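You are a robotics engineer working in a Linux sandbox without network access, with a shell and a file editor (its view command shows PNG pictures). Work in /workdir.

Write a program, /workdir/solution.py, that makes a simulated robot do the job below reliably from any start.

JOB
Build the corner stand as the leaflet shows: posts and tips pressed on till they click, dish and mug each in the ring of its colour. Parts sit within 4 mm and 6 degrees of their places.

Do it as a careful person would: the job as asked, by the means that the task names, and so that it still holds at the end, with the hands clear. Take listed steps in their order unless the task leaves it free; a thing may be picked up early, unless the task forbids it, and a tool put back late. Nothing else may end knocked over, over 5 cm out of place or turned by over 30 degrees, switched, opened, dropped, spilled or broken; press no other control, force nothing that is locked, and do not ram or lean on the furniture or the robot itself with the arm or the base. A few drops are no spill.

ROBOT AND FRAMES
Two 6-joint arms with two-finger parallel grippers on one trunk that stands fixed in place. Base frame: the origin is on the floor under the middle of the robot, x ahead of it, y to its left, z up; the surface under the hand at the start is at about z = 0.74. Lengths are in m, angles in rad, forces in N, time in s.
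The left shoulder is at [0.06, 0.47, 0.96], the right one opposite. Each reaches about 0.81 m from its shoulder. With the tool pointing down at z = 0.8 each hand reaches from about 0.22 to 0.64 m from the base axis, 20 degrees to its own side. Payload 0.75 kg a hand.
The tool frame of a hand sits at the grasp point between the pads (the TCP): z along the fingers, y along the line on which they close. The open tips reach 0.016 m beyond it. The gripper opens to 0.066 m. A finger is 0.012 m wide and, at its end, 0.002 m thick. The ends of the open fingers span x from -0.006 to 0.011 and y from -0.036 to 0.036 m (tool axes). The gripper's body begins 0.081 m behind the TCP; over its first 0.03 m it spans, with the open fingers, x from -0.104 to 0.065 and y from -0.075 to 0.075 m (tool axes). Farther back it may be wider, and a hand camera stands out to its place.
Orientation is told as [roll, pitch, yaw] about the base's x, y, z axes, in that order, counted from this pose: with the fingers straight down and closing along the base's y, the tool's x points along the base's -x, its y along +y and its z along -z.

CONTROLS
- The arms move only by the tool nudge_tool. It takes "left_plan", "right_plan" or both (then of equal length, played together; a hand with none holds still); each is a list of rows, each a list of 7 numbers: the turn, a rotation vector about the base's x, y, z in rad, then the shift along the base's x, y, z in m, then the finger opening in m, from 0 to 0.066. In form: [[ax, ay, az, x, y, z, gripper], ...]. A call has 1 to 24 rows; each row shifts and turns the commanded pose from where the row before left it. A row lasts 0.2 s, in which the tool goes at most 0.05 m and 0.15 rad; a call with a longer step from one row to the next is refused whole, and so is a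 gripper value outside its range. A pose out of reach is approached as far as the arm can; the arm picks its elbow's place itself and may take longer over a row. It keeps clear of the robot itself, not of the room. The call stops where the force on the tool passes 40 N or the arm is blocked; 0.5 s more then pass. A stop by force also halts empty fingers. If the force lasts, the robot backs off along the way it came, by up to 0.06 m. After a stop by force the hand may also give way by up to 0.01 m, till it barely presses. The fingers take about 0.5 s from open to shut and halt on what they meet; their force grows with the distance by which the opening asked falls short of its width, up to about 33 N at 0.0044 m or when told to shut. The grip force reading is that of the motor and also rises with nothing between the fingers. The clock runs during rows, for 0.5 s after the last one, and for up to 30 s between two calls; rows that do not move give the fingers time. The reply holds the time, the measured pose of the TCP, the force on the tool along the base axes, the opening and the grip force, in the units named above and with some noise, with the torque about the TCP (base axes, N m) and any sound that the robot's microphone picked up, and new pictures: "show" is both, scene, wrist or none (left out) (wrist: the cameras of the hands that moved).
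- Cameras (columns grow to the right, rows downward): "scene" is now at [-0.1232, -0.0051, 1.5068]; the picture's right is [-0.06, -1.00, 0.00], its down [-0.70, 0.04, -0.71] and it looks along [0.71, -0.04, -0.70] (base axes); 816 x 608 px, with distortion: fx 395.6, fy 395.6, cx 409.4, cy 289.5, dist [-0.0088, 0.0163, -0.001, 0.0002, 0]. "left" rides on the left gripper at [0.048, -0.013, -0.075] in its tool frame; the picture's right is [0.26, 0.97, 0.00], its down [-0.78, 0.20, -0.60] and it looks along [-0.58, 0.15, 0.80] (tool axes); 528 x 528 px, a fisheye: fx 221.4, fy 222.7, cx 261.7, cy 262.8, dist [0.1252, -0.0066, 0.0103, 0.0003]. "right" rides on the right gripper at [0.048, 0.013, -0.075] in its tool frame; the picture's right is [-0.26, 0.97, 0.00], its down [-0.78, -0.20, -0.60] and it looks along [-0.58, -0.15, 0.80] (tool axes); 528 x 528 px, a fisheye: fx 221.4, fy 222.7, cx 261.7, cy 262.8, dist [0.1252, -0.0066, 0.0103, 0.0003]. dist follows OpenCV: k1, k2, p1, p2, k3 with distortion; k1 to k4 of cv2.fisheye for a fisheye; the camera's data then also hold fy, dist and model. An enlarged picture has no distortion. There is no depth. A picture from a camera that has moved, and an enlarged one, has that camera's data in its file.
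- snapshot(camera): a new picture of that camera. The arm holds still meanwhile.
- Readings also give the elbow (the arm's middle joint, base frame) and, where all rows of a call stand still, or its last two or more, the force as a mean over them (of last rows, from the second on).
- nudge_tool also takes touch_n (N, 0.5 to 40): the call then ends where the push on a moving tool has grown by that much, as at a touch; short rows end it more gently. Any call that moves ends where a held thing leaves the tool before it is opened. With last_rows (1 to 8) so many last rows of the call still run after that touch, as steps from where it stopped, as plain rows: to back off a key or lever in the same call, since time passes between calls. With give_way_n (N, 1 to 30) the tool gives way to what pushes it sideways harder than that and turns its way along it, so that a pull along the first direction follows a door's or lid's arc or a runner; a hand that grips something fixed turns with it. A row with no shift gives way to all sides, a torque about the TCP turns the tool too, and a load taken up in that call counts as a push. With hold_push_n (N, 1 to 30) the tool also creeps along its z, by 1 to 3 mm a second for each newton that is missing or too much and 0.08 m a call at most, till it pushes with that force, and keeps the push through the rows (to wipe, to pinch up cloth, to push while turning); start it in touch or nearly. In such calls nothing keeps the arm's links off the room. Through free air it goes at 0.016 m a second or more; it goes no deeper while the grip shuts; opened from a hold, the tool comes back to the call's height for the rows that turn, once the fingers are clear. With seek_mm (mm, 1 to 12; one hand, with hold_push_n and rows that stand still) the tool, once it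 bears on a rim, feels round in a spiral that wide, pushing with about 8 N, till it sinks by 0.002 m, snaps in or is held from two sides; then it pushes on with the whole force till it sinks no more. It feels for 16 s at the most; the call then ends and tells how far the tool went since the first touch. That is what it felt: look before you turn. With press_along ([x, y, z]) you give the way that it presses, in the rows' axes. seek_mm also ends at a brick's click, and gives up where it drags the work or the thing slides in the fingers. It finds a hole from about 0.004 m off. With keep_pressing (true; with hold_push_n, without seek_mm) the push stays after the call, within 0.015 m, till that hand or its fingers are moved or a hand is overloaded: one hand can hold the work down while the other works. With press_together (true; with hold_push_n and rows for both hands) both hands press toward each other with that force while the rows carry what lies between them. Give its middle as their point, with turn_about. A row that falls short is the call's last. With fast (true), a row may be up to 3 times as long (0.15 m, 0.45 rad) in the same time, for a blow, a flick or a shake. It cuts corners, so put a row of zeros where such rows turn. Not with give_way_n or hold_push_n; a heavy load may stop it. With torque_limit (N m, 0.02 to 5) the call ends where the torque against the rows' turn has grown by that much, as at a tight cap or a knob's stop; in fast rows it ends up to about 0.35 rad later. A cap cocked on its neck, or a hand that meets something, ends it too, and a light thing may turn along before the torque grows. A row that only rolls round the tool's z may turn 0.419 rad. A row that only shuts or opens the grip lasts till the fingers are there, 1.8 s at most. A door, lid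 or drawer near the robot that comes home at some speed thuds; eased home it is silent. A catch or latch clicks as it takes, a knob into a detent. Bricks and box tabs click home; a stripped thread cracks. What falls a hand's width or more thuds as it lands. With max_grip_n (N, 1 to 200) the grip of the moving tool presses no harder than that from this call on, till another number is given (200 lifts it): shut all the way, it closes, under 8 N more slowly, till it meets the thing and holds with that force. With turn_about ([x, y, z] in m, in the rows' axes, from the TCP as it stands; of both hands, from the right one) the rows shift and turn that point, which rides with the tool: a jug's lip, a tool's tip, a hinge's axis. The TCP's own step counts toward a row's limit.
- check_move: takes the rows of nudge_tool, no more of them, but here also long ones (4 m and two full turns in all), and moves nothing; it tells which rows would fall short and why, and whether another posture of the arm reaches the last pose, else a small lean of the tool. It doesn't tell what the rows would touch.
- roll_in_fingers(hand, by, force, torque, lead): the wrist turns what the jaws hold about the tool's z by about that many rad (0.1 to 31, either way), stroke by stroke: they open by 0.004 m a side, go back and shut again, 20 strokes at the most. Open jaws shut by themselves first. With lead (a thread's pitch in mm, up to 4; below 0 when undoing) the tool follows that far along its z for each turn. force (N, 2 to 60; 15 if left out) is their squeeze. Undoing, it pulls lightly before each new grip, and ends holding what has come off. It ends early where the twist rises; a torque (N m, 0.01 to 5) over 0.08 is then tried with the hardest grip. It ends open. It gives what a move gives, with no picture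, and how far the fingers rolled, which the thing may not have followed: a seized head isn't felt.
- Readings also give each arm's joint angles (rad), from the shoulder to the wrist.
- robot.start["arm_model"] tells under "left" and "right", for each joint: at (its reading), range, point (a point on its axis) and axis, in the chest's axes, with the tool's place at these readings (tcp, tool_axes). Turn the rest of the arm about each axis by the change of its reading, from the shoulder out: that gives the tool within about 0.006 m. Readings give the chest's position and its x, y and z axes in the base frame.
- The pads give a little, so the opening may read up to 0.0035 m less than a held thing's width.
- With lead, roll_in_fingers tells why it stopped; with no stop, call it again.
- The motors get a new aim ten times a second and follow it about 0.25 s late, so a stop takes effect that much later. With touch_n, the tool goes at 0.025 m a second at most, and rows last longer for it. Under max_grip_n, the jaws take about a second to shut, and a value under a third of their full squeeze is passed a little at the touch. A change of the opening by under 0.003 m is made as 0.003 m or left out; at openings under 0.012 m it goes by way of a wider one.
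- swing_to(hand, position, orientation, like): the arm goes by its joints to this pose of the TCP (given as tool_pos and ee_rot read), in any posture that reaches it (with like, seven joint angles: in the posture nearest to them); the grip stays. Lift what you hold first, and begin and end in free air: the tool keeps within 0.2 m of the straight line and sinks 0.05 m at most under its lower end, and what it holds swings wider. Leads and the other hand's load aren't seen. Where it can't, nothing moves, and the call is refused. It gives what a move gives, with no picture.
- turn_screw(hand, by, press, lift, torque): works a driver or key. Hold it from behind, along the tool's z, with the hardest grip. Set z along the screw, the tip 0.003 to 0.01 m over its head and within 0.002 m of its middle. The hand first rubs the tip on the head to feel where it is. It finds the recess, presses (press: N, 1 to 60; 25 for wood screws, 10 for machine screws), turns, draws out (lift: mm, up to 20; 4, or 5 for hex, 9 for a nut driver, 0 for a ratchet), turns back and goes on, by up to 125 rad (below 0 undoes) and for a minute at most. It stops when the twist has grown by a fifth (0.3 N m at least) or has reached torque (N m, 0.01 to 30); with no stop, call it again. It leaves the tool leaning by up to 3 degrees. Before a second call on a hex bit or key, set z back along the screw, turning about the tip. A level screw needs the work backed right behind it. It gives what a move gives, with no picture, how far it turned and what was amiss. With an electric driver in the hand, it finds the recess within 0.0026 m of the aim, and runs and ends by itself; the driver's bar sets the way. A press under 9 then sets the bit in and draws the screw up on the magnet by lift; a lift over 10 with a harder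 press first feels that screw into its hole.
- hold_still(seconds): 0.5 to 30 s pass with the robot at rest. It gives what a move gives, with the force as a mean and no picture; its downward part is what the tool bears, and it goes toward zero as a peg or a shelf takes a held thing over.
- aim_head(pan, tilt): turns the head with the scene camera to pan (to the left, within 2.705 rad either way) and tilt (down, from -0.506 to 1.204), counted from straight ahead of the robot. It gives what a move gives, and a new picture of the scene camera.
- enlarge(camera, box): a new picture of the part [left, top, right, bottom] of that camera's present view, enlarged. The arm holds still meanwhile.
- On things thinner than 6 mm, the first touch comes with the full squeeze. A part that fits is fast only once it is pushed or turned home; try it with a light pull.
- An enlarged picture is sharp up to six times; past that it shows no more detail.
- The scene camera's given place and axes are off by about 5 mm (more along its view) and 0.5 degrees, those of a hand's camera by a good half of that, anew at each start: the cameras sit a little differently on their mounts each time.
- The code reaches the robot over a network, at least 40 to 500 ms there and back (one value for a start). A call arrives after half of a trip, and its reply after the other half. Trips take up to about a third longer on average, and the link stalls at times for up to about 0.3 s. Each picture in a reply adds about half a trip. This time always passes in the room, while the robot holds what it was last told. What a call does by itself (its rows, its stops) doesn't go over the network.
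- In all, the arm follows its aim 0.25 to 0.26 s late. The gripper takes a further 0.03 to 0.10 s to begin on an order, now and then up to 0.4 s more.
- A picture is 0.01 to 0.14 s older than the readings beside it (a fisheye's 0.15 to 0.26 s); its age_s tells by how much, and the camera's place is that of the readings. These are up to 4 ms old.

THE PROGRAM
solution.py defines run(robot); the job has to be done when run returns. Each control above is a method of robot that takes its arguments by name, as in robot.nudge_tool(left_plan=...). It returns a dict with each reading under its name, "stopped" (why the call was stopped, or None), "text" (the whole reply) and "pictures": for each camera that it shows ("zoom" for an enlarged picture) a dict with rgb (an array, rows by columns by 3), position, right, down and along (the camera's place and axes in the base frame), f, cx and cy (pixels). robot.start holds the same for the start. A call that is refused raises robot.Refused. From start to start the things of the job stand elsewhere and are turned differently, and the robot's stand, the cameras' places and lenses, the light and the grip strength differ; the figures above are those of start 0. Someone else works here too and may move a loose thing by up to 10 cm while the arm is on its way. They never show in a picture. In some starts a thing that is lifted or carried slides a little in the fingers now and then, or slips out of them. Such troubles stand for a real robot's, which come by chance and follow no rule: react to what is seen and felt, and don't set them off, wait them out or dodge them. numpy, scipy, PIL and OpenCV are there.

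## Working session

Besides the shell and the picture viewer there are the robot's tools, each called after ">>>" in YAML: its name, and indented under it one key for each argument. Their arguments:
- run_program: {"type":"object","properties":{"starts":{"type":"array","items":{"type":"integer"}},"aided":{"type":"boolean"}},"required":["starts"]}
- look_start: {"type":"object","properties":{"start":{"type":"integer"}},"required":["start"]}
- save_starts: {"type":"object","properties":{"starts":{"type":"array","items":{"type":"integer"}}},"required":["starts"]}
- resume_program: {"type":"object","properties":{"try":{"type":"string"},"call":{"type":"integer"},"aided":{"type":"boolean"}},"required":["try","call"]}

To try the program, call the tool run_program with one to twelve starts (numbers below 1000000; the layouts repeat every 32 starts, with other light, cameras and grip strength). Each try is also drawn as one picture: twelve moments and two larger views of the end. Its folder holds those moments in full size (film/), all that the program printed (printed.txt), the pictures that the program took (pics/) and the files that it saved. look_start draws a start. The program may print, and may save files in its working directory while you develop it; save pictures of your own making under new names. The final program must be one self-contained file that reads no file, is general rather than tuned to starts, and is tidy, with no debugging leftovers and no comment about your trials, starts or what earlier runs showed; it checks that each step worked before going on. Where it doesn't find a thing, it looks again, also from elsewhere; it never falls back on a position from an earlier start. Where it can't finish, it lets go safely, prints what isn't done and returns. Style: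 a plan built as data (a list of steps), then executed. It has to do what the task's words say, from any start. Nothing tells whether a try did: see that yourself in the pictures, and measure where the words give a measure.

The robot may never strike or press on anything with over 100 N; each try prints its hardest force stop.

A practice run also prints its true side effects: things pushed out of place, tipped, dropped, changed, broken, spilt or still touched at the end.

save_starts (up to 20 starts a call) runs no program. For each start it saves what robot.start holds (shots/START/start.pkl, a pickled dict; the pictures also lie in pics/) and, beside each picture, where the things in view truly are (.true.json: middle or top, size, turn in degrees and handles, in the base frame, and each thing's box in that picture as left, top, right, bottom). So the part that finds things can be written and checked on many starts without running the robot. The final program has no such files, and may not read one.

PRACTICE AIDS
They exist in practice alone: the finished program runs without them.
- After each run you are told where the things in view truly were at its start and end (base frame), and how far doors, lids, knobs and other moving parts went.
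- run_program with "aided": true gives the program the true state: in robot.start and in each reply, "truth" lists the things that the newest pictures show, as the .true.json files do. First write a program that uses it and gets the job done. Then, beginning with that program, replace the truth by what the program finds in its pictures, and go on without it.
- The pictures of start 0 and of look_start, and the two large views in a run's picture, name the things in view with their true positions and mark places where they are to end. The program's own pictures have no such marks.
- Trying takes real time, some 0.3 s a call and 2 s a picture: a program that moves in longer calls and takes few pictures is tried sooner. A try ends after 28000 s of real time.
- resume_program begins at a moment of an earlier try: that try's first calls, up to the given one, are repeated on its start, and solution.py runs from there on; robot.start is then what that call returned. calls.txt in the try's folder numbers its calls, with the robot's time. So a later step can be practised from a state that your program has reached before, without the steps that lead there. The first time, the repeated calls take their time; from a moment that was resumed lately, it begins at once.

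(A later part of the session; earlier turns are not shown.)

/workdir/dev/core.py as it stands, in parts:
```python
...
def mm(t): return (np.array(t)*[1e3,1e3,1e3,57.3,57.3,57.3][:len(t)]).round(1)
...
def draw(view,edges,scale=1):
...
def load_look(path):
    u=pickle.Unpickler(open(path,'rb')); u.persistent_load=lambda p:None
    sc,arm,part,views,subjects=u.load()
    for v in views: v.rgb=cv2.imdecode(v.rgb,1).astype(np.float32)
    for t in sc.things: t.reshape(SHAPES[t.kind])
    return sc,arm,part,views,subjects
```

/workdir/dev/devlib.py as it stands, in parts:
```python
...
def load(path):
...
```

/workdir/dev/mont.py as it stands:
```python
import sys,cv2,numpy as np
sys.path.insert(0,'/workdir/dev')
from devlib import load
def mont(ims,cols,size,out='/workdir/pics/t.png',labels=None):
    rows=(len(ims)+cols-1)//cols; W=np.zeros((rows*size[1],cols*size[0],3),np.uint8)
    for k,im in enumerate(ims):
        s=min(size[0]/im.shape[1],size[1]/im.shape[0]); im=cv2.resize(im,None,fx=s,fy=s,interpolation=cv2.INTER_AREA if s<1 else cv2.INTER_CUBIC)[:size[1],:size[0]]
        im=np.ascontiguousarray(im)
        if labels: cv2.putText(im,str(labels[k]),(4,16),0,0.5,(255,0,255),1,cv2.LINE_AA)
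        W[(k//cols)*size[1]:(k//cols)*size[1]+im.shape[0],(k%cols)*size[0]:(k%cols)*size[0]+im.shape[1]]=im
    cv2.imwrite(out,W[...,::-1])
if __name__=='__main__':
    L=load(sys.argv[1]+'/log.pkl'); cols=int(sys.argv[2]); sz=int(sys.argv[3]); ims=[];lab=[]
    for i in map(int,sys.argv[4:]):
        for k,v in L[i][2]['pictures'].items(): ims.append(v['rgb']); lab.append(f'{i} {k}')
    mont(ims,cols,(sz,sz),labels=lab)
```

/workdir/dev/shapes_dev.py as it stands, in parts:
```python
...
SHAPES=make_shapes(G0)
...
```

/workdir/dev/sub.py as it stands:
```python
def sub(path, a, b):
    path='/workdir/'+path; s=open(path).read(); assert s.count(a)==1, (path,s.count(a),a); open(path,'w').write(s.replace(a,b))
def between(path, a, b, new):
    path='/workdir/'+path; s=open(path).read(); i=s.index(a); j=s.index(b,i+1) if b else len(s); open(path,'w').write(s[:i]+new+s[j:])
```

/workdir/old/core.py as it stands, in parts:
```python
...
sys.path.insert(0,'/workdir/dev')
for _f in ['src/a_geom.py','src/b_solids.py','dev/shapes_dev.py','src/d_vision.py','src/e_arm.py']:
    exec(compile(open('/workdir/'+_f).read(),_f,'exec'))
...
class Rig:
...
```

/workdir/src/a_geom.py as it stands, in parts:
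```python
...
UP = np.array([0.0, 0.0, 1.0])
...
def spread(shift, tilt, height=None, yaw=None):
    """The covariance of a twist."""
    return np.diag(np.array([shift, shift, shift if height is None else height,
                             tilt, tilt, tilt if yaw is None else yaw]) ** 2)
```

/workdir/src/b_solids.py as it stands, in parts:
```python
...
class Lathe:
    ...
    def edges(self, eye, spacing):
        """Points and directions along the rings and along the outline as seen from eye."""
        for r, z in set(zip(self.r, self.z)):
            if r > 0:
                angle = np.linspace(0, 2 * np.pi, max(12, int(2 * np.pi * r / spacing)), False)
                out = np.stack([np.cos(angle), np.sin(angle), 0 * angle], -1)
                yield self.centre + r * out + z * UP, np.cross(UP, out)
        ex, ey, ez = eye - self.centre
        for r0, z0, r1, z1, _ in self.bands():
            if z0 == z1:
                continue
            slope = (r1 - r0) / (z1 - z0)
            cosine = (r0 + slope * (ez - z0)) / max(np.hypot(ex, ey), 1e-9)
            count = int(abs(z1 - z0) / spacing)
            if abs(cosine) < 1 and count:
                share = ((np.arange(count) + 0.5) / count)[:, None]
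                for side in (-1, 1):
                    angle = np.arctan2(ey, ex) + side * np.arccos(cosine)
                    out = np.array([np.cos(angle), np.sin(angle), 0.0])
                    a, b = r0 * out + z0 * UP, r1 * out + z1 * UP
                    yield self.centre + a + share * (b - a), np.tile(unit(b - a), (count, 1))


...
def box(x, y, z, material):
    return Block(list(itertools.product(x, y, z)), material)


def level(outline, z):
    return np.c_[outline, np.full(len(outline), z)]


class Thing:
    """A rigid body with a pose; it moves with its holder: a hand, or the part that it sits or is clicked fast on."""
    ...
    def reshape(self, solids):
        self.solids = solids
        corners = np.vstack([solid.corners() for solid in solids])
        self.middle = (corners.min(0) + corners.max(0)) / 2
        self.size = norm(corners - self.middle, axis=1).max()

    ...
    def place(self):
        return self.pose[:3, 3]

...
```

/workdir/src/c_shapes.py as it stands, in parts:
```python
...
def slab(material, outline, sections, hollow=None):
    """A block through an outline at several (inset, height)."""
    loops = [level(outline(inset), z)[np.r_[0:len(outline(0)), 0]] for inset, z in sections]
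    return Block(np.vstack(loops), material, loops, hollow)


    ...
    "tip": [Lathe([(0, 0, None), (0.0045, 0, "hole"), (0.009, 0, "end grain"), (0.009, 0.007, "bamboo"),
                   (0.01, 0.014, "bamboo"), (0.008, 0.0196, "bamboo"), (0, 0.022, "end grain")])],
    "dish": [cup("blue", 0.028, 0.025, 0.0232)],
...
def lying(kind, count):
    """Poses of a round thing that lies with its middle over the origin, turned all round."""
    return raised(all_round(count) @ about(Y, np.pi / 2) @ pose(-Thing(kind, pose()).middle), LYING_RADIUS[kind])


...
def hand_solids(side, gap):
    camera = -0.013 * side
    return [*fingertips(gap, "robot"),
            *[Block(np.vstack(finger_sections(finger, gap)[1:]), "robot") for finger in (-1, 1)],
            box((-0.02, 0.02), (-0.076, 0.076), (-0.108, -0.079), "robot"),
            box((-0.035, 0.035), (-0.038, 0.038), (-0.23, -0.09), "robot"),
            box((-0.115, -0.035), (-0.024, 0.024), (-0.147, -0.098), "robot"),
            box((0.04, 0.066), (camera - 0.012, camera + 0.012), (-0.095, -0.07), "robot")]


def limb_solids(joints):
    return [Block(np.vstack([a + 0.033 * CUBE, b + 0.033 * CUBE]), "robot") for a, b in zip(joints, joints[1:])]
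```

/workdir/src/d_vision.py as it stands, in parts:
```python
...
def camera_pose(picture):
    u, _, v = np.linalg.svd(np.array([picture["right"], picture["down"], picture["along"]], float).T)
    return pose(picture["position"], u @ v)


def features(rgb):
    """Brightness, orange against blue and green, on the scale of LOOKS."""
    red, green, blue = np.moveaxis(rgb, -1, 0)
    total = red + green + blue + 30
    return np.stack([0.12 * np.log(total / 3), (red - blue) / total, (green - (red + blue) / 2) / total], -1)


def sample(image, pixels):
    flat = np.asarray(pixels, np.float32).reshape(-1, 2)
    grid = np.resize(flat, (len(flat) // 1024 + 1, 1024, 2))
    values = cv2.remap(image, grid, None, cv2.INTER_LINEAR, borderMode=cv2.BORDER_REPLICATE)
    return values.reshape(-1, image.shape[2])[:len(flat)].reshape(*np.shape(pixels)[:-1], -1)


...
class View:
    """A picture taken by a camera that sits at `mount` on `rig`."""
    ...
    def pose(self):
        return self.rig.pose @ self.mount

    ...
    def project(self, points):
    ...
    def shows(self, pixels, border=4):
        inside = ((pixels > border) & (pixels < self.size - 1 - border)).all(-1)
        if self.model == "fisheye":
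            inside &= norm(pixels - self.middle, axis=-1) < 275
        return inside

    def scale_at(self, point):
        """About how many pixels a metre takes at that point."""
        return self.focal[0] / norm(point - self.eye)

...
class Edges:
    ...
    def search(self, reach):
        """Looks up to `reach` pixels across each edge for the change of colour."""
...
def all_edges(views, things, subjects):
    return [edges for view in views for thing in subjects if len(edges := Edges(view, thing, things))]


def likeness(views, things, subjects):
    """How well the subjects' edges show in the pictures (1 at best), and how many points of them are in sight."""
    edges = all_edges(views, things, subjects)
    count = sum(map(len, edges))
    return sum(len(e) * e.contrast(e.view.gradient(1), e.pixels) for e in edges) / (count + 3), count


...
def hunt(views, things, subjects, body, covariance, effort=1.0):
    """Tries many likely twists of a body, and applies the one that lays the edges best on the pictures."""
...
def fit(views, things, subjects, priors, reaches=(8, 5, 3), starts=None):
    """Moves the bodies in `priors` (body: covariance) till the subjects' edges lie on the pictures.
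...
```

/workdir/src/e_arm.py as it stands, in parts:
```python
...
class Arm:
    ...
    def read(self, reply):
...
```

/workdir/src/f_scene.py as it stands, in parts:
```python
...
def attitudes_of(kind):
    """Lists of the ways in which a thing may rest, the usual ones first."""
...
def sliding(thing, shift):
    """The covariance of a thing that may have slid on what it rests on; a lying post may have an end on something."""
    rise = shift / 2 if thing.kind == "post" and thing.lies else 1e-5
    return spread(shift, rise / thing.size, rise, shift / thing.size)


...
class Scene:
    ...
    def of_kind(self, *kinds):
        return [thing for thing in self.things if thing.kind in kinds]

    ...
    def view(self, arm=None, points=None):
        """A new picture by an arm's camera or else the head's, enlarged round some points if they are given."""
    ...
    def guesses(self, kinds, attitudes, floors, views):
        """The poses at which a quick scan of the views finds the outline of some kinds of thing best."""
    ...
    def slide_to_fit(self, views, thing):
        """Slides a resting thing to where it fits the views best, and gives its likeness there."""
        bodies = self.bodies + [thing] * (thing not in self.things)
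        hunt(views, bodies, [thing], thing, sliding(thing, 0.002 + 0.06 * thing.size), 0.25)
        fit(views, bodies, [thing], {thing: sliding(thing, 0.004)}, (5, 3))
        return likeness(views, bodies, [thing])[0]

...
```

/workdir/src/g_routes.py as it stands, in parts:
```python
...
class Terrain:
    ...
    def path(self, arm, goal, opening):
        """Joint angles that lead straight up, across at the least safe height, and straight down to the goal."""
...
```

View /workdir/pics/t.png

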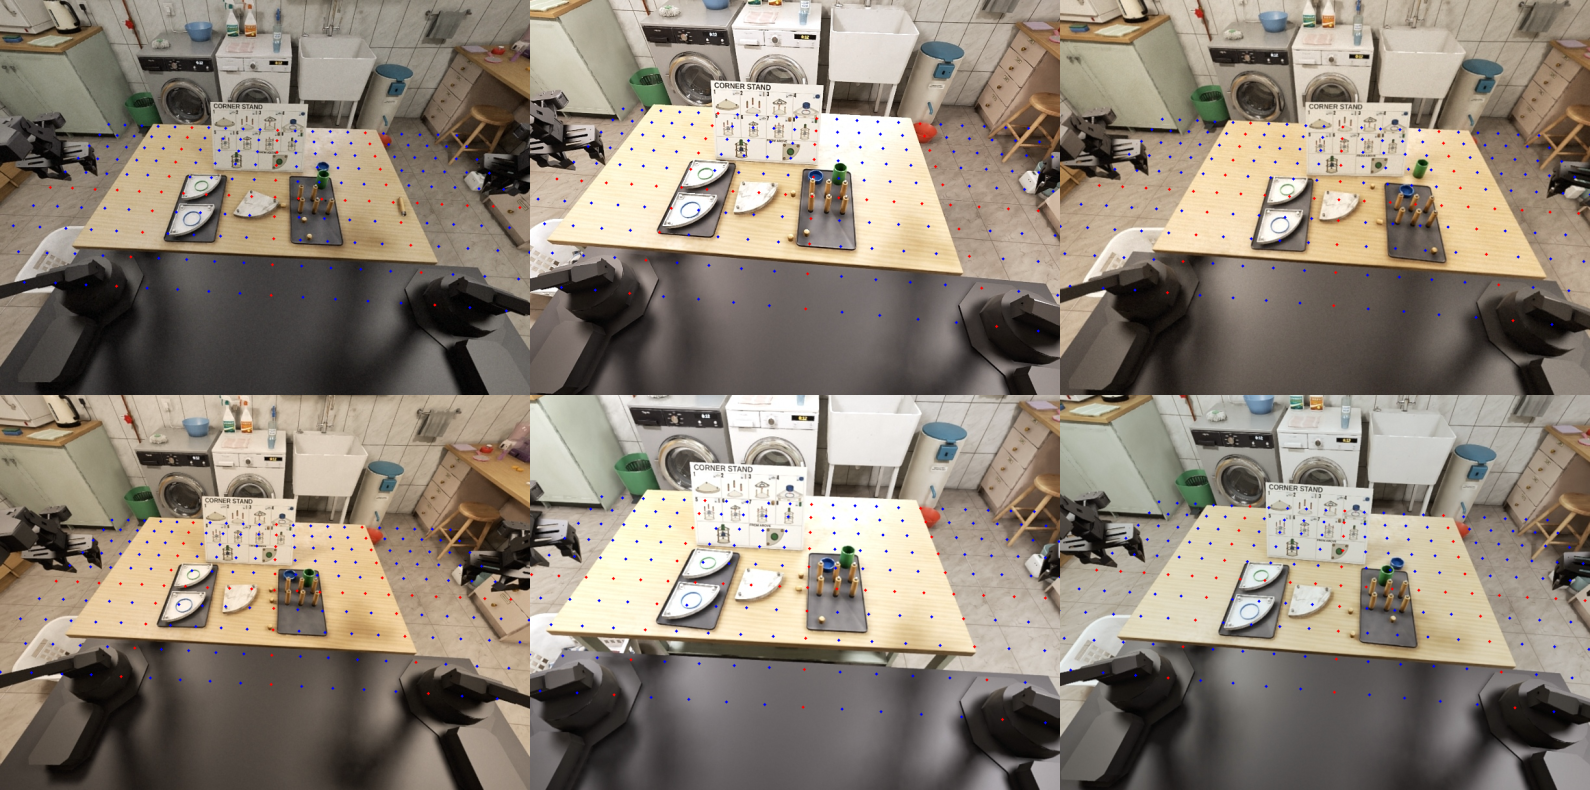

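```bash
cd /workdir && cat dev/t8.py; python3 - <<'E'
import sys; sys.path.insert(0,'/workdir/dev')
from core import *
ims=[]
for run in ('024_start31','024_start30','024_start2'):
    with open(f'/workdir/runs/{run}/log.pkl','rb') as f:
        got=0
        for i in range(30):
            n,kw,r=pickle.load(f)
            T=[t for t in r.get('truth') or [] if t['name']=='post tip' and t['tilt']>45]
            for k,p in r['pictures'].items():
                if not T or (k=='scene') or (k=='zoom' and p['f']<2000) or i<8: continue
                p['rgb']=cv2.imdecode(p['rgb'],1); v=View(p,Rig(camera_pose(p))); c=v.project(np.array(T[0]['centre'])); h=int(0.035*v.scale_at(T[0]['centre']))
                if not v.shows(c,20) or got>=5: continue
                x,y=c.astype(int)+200; im=np.pad(p['rgb'],((200,200),(200,200),(0,0)))[y-h:y+h,x-h:x+h]; ims.append(cv2.resize(im,(260,260),interpolation=cv2.INTER_CUBIC)); got+=1; tt=T[0]
        print(tt)
ims+=[0*ims[0]]*(-len(ims)%6)
cv2.imwrite('/workdir/pics/t.png',np.vstack([np.hstack(ims[k:k+6]) for k in range(0,len(ims),6)])[...,::-1])
E
```

```text
import sys,time; sys.path.insert(0,'/workdir/dev')
import core
from core import *
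out={}
for s in map(int,sys.argv[1:]):
    L=load(f'/workdir/runs/014_start{s}/log.pkl')
    class R: start=L[3][2]
    sc=Scene(R,[]); head=sc.head
    full=View(L[3][2]['pictures']['scene'],head); zooms=[View(L[i][2]['pictures']['zoom'],head) for i in(4,5)]
    truth=truth_things(L[3][2]['truth']); log={}
    def LOG(tag,kind,q,t,ov,qs):
        if q<0.15: return
        d,u=min([(norm((u.centre-t.centre)[:2]),u) for u in truth if u.kind==kind]+[(9,None)],key=lambda a:a[0])
        ang=0 if u is None or kind=='tray' else (np.degrees(np.arccos(np.clip(u.pose[:3,2]@t.pose[:3,2],-1,1))) if kind in ROUND else np.degrees(norm(twist_between(u.pose,t.pose)[3:])))
        log.setdefault(kind,[]).append(('%s%.2f%s'%('' if d<0.02 or u is None else 'X',q,'' if ang<25 or d>0.035 else 'a'),ov))
    core.LOG=LOG
    t0=time.time(); sc.search([full]+zooms)
    print(s,'%.0fs'%(time.time()-t0),' | '.join(k+' '+' '.join([a for a,o in v if not o][:STOCK[k]+1]+['('+a+')' for a,o in v if o and a.endswith('a')][:1]) for k,v in log.items()),flush=True)
    pickle.dump((head.pose,[(t.kind,t.pose) for t in sc.things]),open(f'/workdir/dev/found{s}.pk','wb'))
{'name': 'post tip', 'centre': [0.443, -0.036, 0.749], 'size': [0.02, 0.02, 0.022], 'yaw': -177.0, 'tilt': 87, 'foot_top_z': [0.735, 0.764]}
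{'name': 'post tip', 'centre': [0.485, 0.016, 0.749], 'size': [0.02, 0.02, 0.022], 'yaw': 170.0, 'tilt': 87, 'foot_top_z': [0.737, 0.762]}
{'name': 'post tip', 'centre': [0.395, -0.154, 0.749], 'size': [0.02, 0.02, 0.022], 'yaw': -8.0, 'tilt': 87, 'foot_top_z': [0.737, 0.762]}
```

View /workdir/pics/t.png

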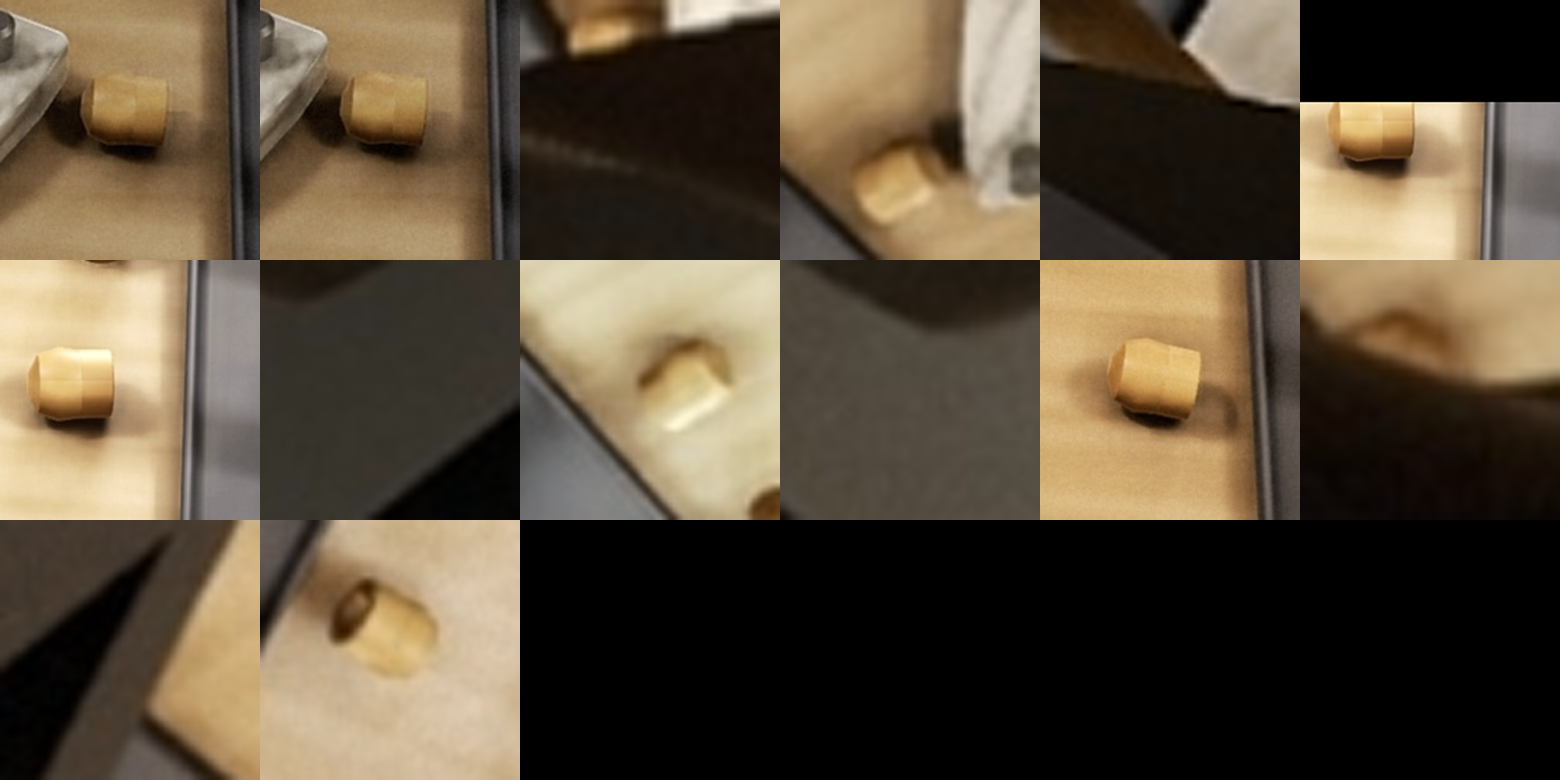

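```bash
cd /workdir && cat > dev/t19.py <<'E'
import sys,time; sys.path.insert(0,'/workdir/dev')
import core
from core import *
ims=[]
for run in ('024_start31','024_start30','024_start2'):
    u=pickle.Unpickler(open(sorted(glob.glob(f'/workdir/runs/{run}/state*.pk'))[1],'rb')); u.persistent_load=lambda p:None
    b,_=u.load(); sc,_,_,_,_=load_look(f'/workdir/runs/{run}/look001.pk')
    sc.things=[t for t in sc.things if not(t.kind=='tip' and t.lies)]
    for t in sc.things: t.reshape(SHAPES[t.kind])
    for a in sc.arms: a.hand.pose=pose((0,0,2)); a.limbs.pose=pose((0,0,2))
    with open(f'/workdir/runs/{run}/log.pkl','rb') as f:
        for i in range(30):
            n,kw,r=pickle.load(f)
            T=[t for t in r.get('truth') or [] if t['name']=='post tip' and t['tilt']>45]
            p=r['pictures'].get('zoom')
            if not T or not p or p['f']<2000: continue
            p['rgb']=cv2.imdecode(p['rgb'],1); v=View(p,sc.head); c=v.project(np.array(T[0]['centre']))
            if v.shows(c,60): break
    t0=time.time(); G=sc.guesses(('tip',),attitudes_of('tip')[0],sc.of_kind('table','tray'),[v]); print(run,len(G),time.time()-t0)
    C=[Thing('tip',g) for g in G]+[Thing('tip',pose(np.array(T[0]['centre'])*(1,1,0)+.74*UP)@a) for a in lying('tip',4)]
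    res=[]
    for t in C:
        q=sc.slide_to_fit([v],t); res.append((q,t))
    for q,t in res: print('  %.2f'%q,mm(t.centre-T[0]['centre']),t.pose[:3,2].round(2))
    for q,t in sorted(res,key=lambda a:-a[0])[:2]:
        E=all_edges([v],sc.bodies+[t],[t]); [e.search(3) for e in E]; x,y=(v.project(t.centre)*3).astype(int)+300
        ims.append(np.pad(draw(v,E,3),((300,300),(300,300),(0,0)))[y-130:y+130,x-130:x+130])
cv2.imwrite('/workdir/pics/t.png',np.hstack(ims)[...,::-1])
E
python3 dev/t19.py
```

```text
024_start31 10 2.626227855682373
  0.11 [ -6.9 -13.9   0.5] [-0.05  1.   -0.  ]
  0.48 [-5.7  1.2  0.5] [-0.11 -0.99 -0.  ]
  0.39 [-4.8  2.8  0.5] [-0.88 -0.47  0.  ]
  0.37 [-2.7  2.   0.5] [ 1.    0.07 -0.  ]
  0.50 [-4.2  3.5  0.5] [ 0.06  1.   -0.  ]
  0.12 [-30.7 -13.5   0.5] [-0.15  0.99  0.  ]
  0.31 [18.6 -5.9  0.5] [ 0.  1. -0.]
  0.18 [ -6.8 -15.7   0.5] [ 0.13 -0.99 -0.  ]
  0.26 [-102.7   -6.6    0.5] [-0.03  1.   -0.  ]
  0.06 [ 68.3 -12.6   0.5] [-0.19  0.98 -0.  ]
  0.39 [-2.4  2.   0.5] [1.   0.07 0.  ]
  0.51 [-4.2  3.4  0.5] [ 0.06  1.   -0.  ]
  0.44 [-4.6  2.   0.5] [-1.   -0.02  0.  ]
  0.45 [-6.   1.4  0.5] [-0.13 -0.99 -0.  ]
024_start30 16 2.4578192234039307
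  0.73 [-6.3 11.5  0.5] [-0.02  1.   -0.  ]
  0.62 [-6.4  9.   0.5] [ 0.04 -1.   -0.  ]
  0.45 [-7.7 10.8  0.5] [-0.86 -0.52 -0.  ]
  0.38 [-6.6  9.7  2. ] [ 0. -0.  1.]
  0.26 [-11.2  -8.8   0.5] [-1.   -0.01 -0.  ]
  0.26 [-3.  -9.4  2. ] [-0.  0.  1.]
  0.46 [ -7.5 -10.7   0.5] [ 0.02 -1.    0.  ]
  0.22 [ 9.  -8.3  2. ] [-0.  0.  1.]
  0.21 [-2.  -9.3  0.5] [ 1.   -0.05  0.  ]
  0.16 [11.3 -9.   0.5] [ 1.   -0.01 -0.  ]
  0.09 [27.1 -9.2  0.5] [ 1.    0.09 -0.  ]
  0.45 [-5.5 10.5  0.5] [-0.9  -0.44  0.  ]
  -0.03 [ 192.  -132.3    0.5] [-0.15 -0.99 -0.  ]
  0.03 [ 192.9 -130.6    0.5] [0.05 1.   0.  ]
  0.00 [ 199.7 -129.4    0.5] [ 0.35 -0.94  0.  ]
  0.01 [184.4 -88.8   0.5] [-0.02 -1.    0.  ]
  0.37 [-3.5 10.   0.5] [0.99 0.11 0.  ]
  0.28 [-0.8 -8.2  0.5] [-0.02  1.    0.  ]
  0.43 [-6.1  9.9  0.5] [-1.    0.05 -0.  ]
  0.62 [-6.3  9.   0.5] [ 0.04 -1.    0.  ]
024_start2 19 2.5753681659698486
  0.70 [3.8 2.7 0.5] [ 0.15  0.99 -0.  ]
  0.49 [3.7 0.3 0.5] [-0.14 -0.99  0.  ]
  0.46 [1.6 1.  0.5] [-0.96  0.26 -0.  ]
  0.43 [3.  0.7 0.5] [ 0.98 -0.19 -0.  ]
  0.23 [  1.2 -18.4   2. ] [-0. -0.  1.]
  0.16 [-25.1  -9.7   0.5] [-0.05  1.    0.  ]
  0.15 [ -3.3 -10.4   0.5] [-0.09  1.   -0.  ]
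  0.20 [-12.5 -12.4   2. ] [0. 0. 1.]
  0.16 [ 14.3 -12.    0.5] [0.16 0.99 0.  ]
  0.19 [  0.7 -18.8   0.5] [-0.95  0.3   0.  ]
  0.23 [-13.6 -13.2   0.5] [-0.94  0.34 -0.  ]
  0.11 [-112.8   -9.     0.5] [-1.    0.05 -0.  ]
  0.19 [-10.4 -12.6   0.5] [ 0.93 -0.36  0.  ]
  0.06 [-111.9   -8.5    0.5] [ 1.    0.02 -0.  ]
  0.19 [  4.  -19.    0.5] [ 0.96 -0.26  0.  ]
  0.10 [-118.6   -8.3    2. ] [-0.  0.  1.]
  0.07 [-115.2   -5.7    0.5] [ 0.01  1.   -0.  ]
  0.12 [-26.2 -13.2   0.5] [ 1.   -0.08 -0.  ]
  0.13 [ -9.1 129.3   0.5] [ 0.45 -0.89  0.  ]
  0.46 [3.1 0.7 0.5] [ 0.98 -0.17  0.  ]
  0.70 [3.8 2.7 0.5] [ 0.16  0.99 -0.  ]
  0.45 [1.6 1.1 0.5] [-0.97  0.26  0.  ]
  0.48 [3.8 0.2 0.5] [-0.14 -0.99 -0.  ]
```

View /workdir/pics/t.png

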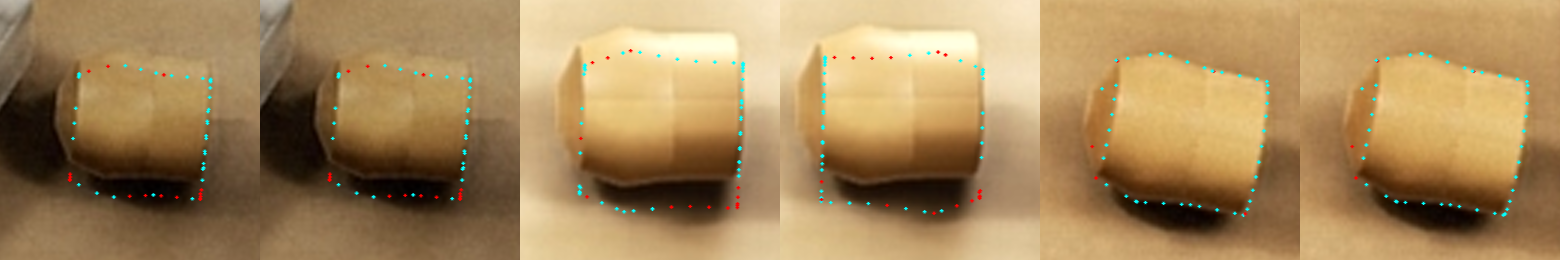

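```bash
cd /workdir && python3 - <<'E'
import sys; sys.path.insert(0,'dev')
from sub import *
sub('src/b_solids.py','count = int(abs(z1 - z0) / spacing)','count = round(np.hypot(r1 - r0, z1 - z0) / spacing)')
sub('src/c_shapes.py','(0.008, 0.0196, "bamboo"), (0, 0.022, "end grain")])]','(0.008, 0.0194, "bamboo"), (0.004, 0.0214, "bamboo"), (0, 0.022, "bamboo")])]')
sub('src/c_shapes.py','box((0.04, 0.066), (camera - 0.012, camera + 0.012), (-0.095, -0.07), "robot")','box((0.044, 0.064), (camera - 0.01, camera + 0.01), (-0.092, -0.072), "robot")')
sub('src/c_shapes.py','a + 0.033 * CUBE, b + 0.033 * CUBE','a + 0.028 * CUBE, b + 0.028 * CUBE')
s=open('dev/t19.py').read()
s=s.replace("    for q,t in res: print('  %.2f'%q,mm(t.centre-T[0]['centre']),t.pose[:3,2].round(2))","""    for q,t in sorted(res,key=lambda a:-a[0])[:5]: print('  %.2f'%q,mm(t.centre-T[0]['centre']),t.pose[:3,2].round(2))
    t=max([a for a in res if a[1].pose[1,2]>.9],key=lambda a:a[0])[1]; P=t.pose; o=[]
    for dx in np.arange(-2,6,.5):
        t.pose=pose((dx/1e3,0,0))@P; o.append(likeness([v],sc.bodies+[t],[t])[0])
    t.pose=P; print(np.round(o,2))""")
open('dev/t19.py','w').write(s)
E
python3 dev/t19.py
```

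```text
024_start31 16 2.8137807846069336
  0.52 [-4.7  2.8  0.5] [-0.37 -0.93 -0.  ]
  0.50 [-5.6  2.8  0.5] [-0.04 -1.    0.  ]
  0.50 [-4.2  3.4  0.5] [0.01 1.   0.  ]
  0.48 [-1.1  3.7  0.5] [0.04 1.   0.  ]
  0.38 [-2.5  2.   0.5] [ 1.    0.07 -0.  ]
[0.49 0.53 0.54 0.53 0.5  0.47 0.44 0.46 0.45 0.43 0.5  0.51 0.51 0.51 0.47 0.43]
024_start30 18 2.683580160140991
  0.71 [-6.2 11.4  0.5] [-0.02  1.    0.  ]
  0.67 [-2.5 12.4  0.5] [-0.13  0.99 -0.  ]
  0.57 [-6.3 10.9  0.5] [-0.04 -1.   -0.  ]
  0.56 [-6.3 10.9  0.5] [-0. -1.  0.]
  0.45 [-6.3  9.9  0.5] [-1.    0.04 -0.  ]
[0.58 0.63 0.68 0.7  0.71 0.69 0.65 0.58 0.52 0.47 0.5  0.51 0.54 0.52 0.49 0.44]
024_start2 21 2.7535338401794434
  0.71 [3.9 2.7 0.5] [0.15 0.99 0.  ]
  0.71 [3.8 2.8 0.5] [0.15 0.99 0.  ]
  0.53 [0.  2.7 0.5] [-0.79 -0.61  0.  ]
  0.47 [1.5 1.  0.5] [-0.96  0.28  0.  ]
  0.46 [3.1 0.6 0.5] [ 0.99 -0.17  0.  ]
[0.43 0.46 0.49 0.66 0.71 0.65 0.56 0.51 0.39 0.39 0.35 0.31 0.28 0.25 0.2  0.17]
```

```bash
cd /workdir && grep -B1 -A2 -E " ways" runs/024_start30/dev.log runs/024_start2/dev.log | cut -c1-200 | sed 's/runs.024_//' | grep -vE "^--"
```

```text
start30/dev.log- 58  202 ROUTE tip(aside) on the x left cost 8.5 lean 1.00 w20 [0.483 0.017 0.75 ] [-0.69 -0.41  0.96 -0.6   0.7  -2.04]
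start30/dev.log: 64  216 ways 0.6072547769525246 0.49333419219206964
start30/dev.log- 64  216   look#9 q [0.78 0.59] hand [ 3.7 -0.5  0.2  0.8  0.4 -0.5]  part [-4.7  0.4  0. ] err [-2.3 -2.1  0.5] tilt 87
start30/dev.log: 68  222 ways 0.6489967558044316 0.5580792458851155
start30/dev.log- 68  222   look#10 q [0.87 0.65] hand [ 0.2  0.3  0.4 -0.2  0.1  0. ]  part [ 4.2  0.6 -0. ] err [ 1.  -1.   0.5] tilt 87
start30/dev.log- 72  227   grasp miss [-0.2 -0.9 -0.3 -0.2  0.2 -0.4]
start30/dev.log-769 1809 ROUTE tip on the x left cost 2.3 lean 0.90 w20 [0.371 0.174 0.75 ] [-1.07 -0.48  1.16  0.59  1.35  0.65]
start30/dev.log:774 1819 ways 0.535406437164745 0.5669700336651771
start30/dev.log-774 1819   look#112 q [0.67 0.55] hand [-0.6 -0.7  0.4 -0.1 -0.   0.2]  part [ -8.1 -19.7  -0. ] err [ 0.8 -1.5  0.6] tilt 84
start30/dev.log-774 1819 PRINT Trouble: the tip lies another way round
start30/dev.log-782 1838 ROUTE tip on the x left cost 9.7 lean 1.90 w20 [0.363 0.157 0.75 ] [-0.94 -0.66  1.4   0.39  0.99  0.91]
start30/dev.log:787 1852 ways 0.47286359112004106 0.6581470690062672
start30/dev.log-787 1852   look#113 q [0.72 0.68] hand [ 1.5 -0.   0.7 -0.2  0.4  0. ]  part [ 9.1 16.2  0. ] err [-0.6 -2.   0.6] tilt 84
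start30/dev.log-787 1852 PRINT Trouble: the tip lies another way round
start30/dev.log-795 1866 ROUTE tip on the x left cost 3.5 lean 0.70 w20 [0.371 0.172 0.75 ] [-1.1  -0.38  1.04  0.69  1.52 -2.53]
start30/dev.log:800 1878 ways 0.8307426550174221 0.6191468521448567
start30/dev.log-800 1879   look#114 q [0.83 0.83] hand [ 0.7  1.  -0.2 -0.4  0.1 -0.1]  part [2.1 2.1 0. ] err [-0.4 -1.3  0.6] tilt 84
start30/dev.log:804 1885 ways 0.7367470422029794 0.6041403393947083
start30/dev.log-804 1885   look#115 q [0.76 0.74] hand [ 0.   0.1 -0.5  0.1 -0.   0. ]  part [-1.1  0.   0. ] err [ 0.  -1.9  0.6] tilt 84
start30/dev.log-808 1890   grasp miss [-0.2  0.2 -0.2  0.2  0.1  0.3]
```

```bash
cd /workdir && cat > dev/t20.py <<'E'
import sys,time; sys.path.insert(0,'/workdir/dev')
import core
from core import *
def table_outline(view):
    cells=np.mgrid[0.1:0.9:0.005,-1:1:0.005].T
    orange=features(sample(view.rgb,view.project(level(cells.reshape(-1,2),TABLE_TOP))))[:,1].reshape(cells.shape[:2])
    orange=cv2.medianBlur(np.clip(orange*600+60,0,255).astype(np.uint8),5)
    th,wooden=cv2.threshold(orange,0,1,cv2.THRESH_OTSU)
    _,labels,stats,_=cv2.connectedComponentsWithStats(cv2.morphologyEx(wooden,cv2.MORPH_OPEN,np.ones((5,5))))
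    pts=cells[labels==1+stats[1:,cv2.CC_STAT_AREA].argmax()]
    return cv2.minAreaRect(pts.astype(np.float32)),orange,wooden,th
ims=[]
for s in range(32):
    st=pickle.load(open(f'/workdir/shots/{s}/start.pkl','rb')); p=st['pictures']['scene']; v=View(p,Rig(camera_pose(p)))
    r,o,w,th=table_outline(v); c=cv2.boxPoints(r); print(s,th,np.round(r[0],2),np.round(sorted(r[1]),2),round(r[2]),end=' | ')
    im=p['rgb'].copy(); cv2.polylines(im,[v.project(level(c,.74)).astype(np.int32)],True,(255,0,0),3); ims.append(cv2.resize(im[130:480],(260,112),interpolation=cv2.INTER_AREA))
ims+=[0*ims[0]]*(-len(ims)%6)
cv2.imwrite('/workdir/pics/t.png',np.vstack([np.hstack(ims[k:k+6]) for k in range(0,len(ims),6)])[...,::-1])
E
python3 dev/t20.py
```

```text
0 100.0 [ 0.55 -0.04] [0.68 1.35] 0 | 1 90.0 [ 0.55 -0.12] [0.68 1.76] 90 | 2 117.0 [ 0.56 -0.19] [0.67 1.62] 90 | 3 109.0 [ 0.54 -0.  ] [0.7  1.99] 0 | 4 100.0 [ 0.54 -0.63] [0.71 0.82] 83 | 5 121.0 [ 0.56 -0.27] [0.66 1.46] 90 | 6 110.0 [ 0.56 -0.  ] [0.67 2.  ] 90 | 7 90.0 [ 0.52 -0.08] [0.74 1.85] 0 | 8 93.0 [ 0.55 -0.1 ] [0.66 1.82] 3 | 9 106.0 [0.56 0.05] [0.67 1.37] 90 | 10 101.0 [ 0.55 -0.14] [0.68 1.74] 1 | 11 102.0 [0.56 0.03] [0.68 1.28] 90 | 12 107.0 [0.55 0.  ] [0.76 2.06] 5 | 13 109.0 [ 0.5 -0. ] [0.79 2.  ] 90 | 14 97.0 [ 0.54 -0.09] [0.71 1.82] 90 | 15 108.0 [0.45 0.01] [0.47 0.58] 90 | 16 121.0 [ 0.56 -0.22] [0.64 1.31] 4 | 17 100.0 [ 0.5 -0. ] [0.79 2.  ] 90 | 18 99.0 [ 0.56 -0.18] [0.66 1.63] 90 | 19 110.0 [0.55 0.19] [0.68 1.32] 90 | 20 92.0 [ 0.56 -0.01] [0.71 2.02] 4 | 21 108.0 [ 0.5 -0. ] [0.79 1.99] 90 | 22 116.0 [ 0.55 -0.16] [0.74 0.88] 86 | 23 110.0 [ 0.55 -0.37] [0.68 1.27] 0 | 24 114.0 [ 0.54 -0.  ] [0.72 1.99] 90 | 25 100.0 [0.56 0.34] [0.66 0.99] 90 | 26 113.0 [0.54 0.  ] [0.74 2.05] 5 | 27 100.0 [0.53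 0.09] [0.74 1.36] 90 | 28 108.0 [ 0.51 -0.  ] [0.77 1.99] 0 | 29 100.0 [ 0.56 -0.1 ] [0.67 1.81] 90 | 30 92.0 [ 0.56 -0.31] [0.64 1.42] 4 | 31 105.0 [ 0.57 -0.11] [0.67 1.78] 0 | 
```

```bash
cd /workdir && cat > dev/t20.py <<'E'
import sys,time; sys.path.insert(0,'/workdir/dev')
import core
from core import *
W,D,H=map(float,sys.argv[1:4])
def rect(inset): return np.array([(1,1),(-1,1),(-1,-1),(1,-1)])*(D/2-inset,W/2-inset)
ims=[]; qs=[]
for s in range(32):
    st=pickle.load(open(f'/workdir/shots/{s}/start.pkl','rb')); p=st['pictures']['scene']; v=View(p,Rig(camera_pose(p)))
    t=Thing('table',pose((0.63,0.08,TABLE_TOP)),[slab('table',rect,[(0,-H),(0,0)])]); things=[t,Thing('b',pose(),[box((-5,5),(-5,5),(-0.1,0),'tray')])]
    for shift in (0.08,0.02): hunt([v],things,[t],t,spread(shift,1e-4,1e-4,shift))
    fit([v],things,[t],{t:sliding(t,0.02)})
    T=json.load(open(glob.glob(f'/workdir/shots/{s}/**/*scene*.true.json',recursive=True)[0])); T=T if isinstance(T,list) else T.get('things',T)
    tr=[u for u in T if 'tray' in u['name']]; m=np.mean([u['centre'] for u in tr],0)
    qs.append(likeness([v],things,[t])[0]); print(s,'%.2f'%qs[-1],(t.place-m)[:2].round(2),t.place[:2].round(2),round(np.degrees(np.arctan2(t.pose[1,0],t.pose[0,0]))),end=' | ')
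    E=all_edges([v],things,[t]); [e.search(3) for e in E]
    if s<9: ims.append(cv2.resize(draw(v,E)[130:480],(530,228),interpolation=cv2.INTER_AREA))
print(np.mean(qs))
cv2.imwrite('/workdir/pics/t.png',np.vstack([np.hstack(ims[k:k+3]) for k in range(0,len(ims),3)])[...,::-1])
E
python3 dev/t20.py 1.3 0.8 0.03
```

```text
0 0.35 [ 0.2  -0.01] [ 0.63 -0.03] 0 | 1 0.33 [0.19 0.04] [0.62 0.1 ] 0 | 2 0.14 [0.22 0.03] [ 0.65 -0.01] 0 | 3 0.35 [ 0.19 -0.  ] [0.64 0.18] 1 | 4 0.25 [ 0.2  -0.09] [0.65 0.08] 0 | 5 0.06 [0.2  0.01] [0.65 0.13] 0 | 6 0.27 [0.21 0.01] [0.64 0.19] 0 | 7 0.31 [ 0.2  -0.02] [ 0.64 -0.  ] 0 | 8 0.42 [0.2  0.02] [0.64 0.04] 1 | 9 0.24 [ 0.2  -0.01] [0.65 0.07] 0 | 10 0.35 [ 0.19 -0.  ] [0.63 0.08] -1 | 11 0.30 [0.17 0.02] [0.67 0.04] 0 | 12 0.36 [0.19 0.02] [0.64 0.08] 0 | 13 0.39 [0.18 0.02] [0.63 0.04] 0 | 14 0.44 [0.2  0.02] [0.63 0.04] 0 | 15 0.27 [ 0.18 -0.01] [0.67 0.01] 0 | 16 0.40 [0.2  0.02] [0.69 0.1 ] 0 | 17 0.27 [0.21 0.  ] [0.69 0.07] 0 | 18 0.37 [ 0.19 -0.  ] [ 0.69 -0.02] 0 | 19 0.12 [0.21 0.25] [0.65 0.18] 0 | 20 0.30 [0.19 0.02] [0.68 0.14] 0 | 21 0.24 [0.2  0.01] [0.64 0.09] 1 | 22 -0.02 [0.19 0.01] [0.63 0.09] 0 | 23 0.31 [0.19 0.02] [0.63 0.09] 0 | 24 0.24 [0.2  0.04] [0.69 0.16] 0 | 25 -0.03 [0.21 0.24] [0.65 0.18] 0 | 26 0.32 [ 0.18 -0.03] [0.67 0.04] 0 | 27 0.03 [0.2  0.01] [0.63 0.14] 0 | 28 0.35 [ 0.17 -0.  ] [0.62 0.07] 0 | 29 0.37 [0.2 0. ] [0.64 0.07] 0 | 30 0.36 [0.19 0.03] [0.68 0.15] 0 | 31 0.09 [0.21 0.01] [0.65 0.08] 0 | 0.26613617422585284
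```

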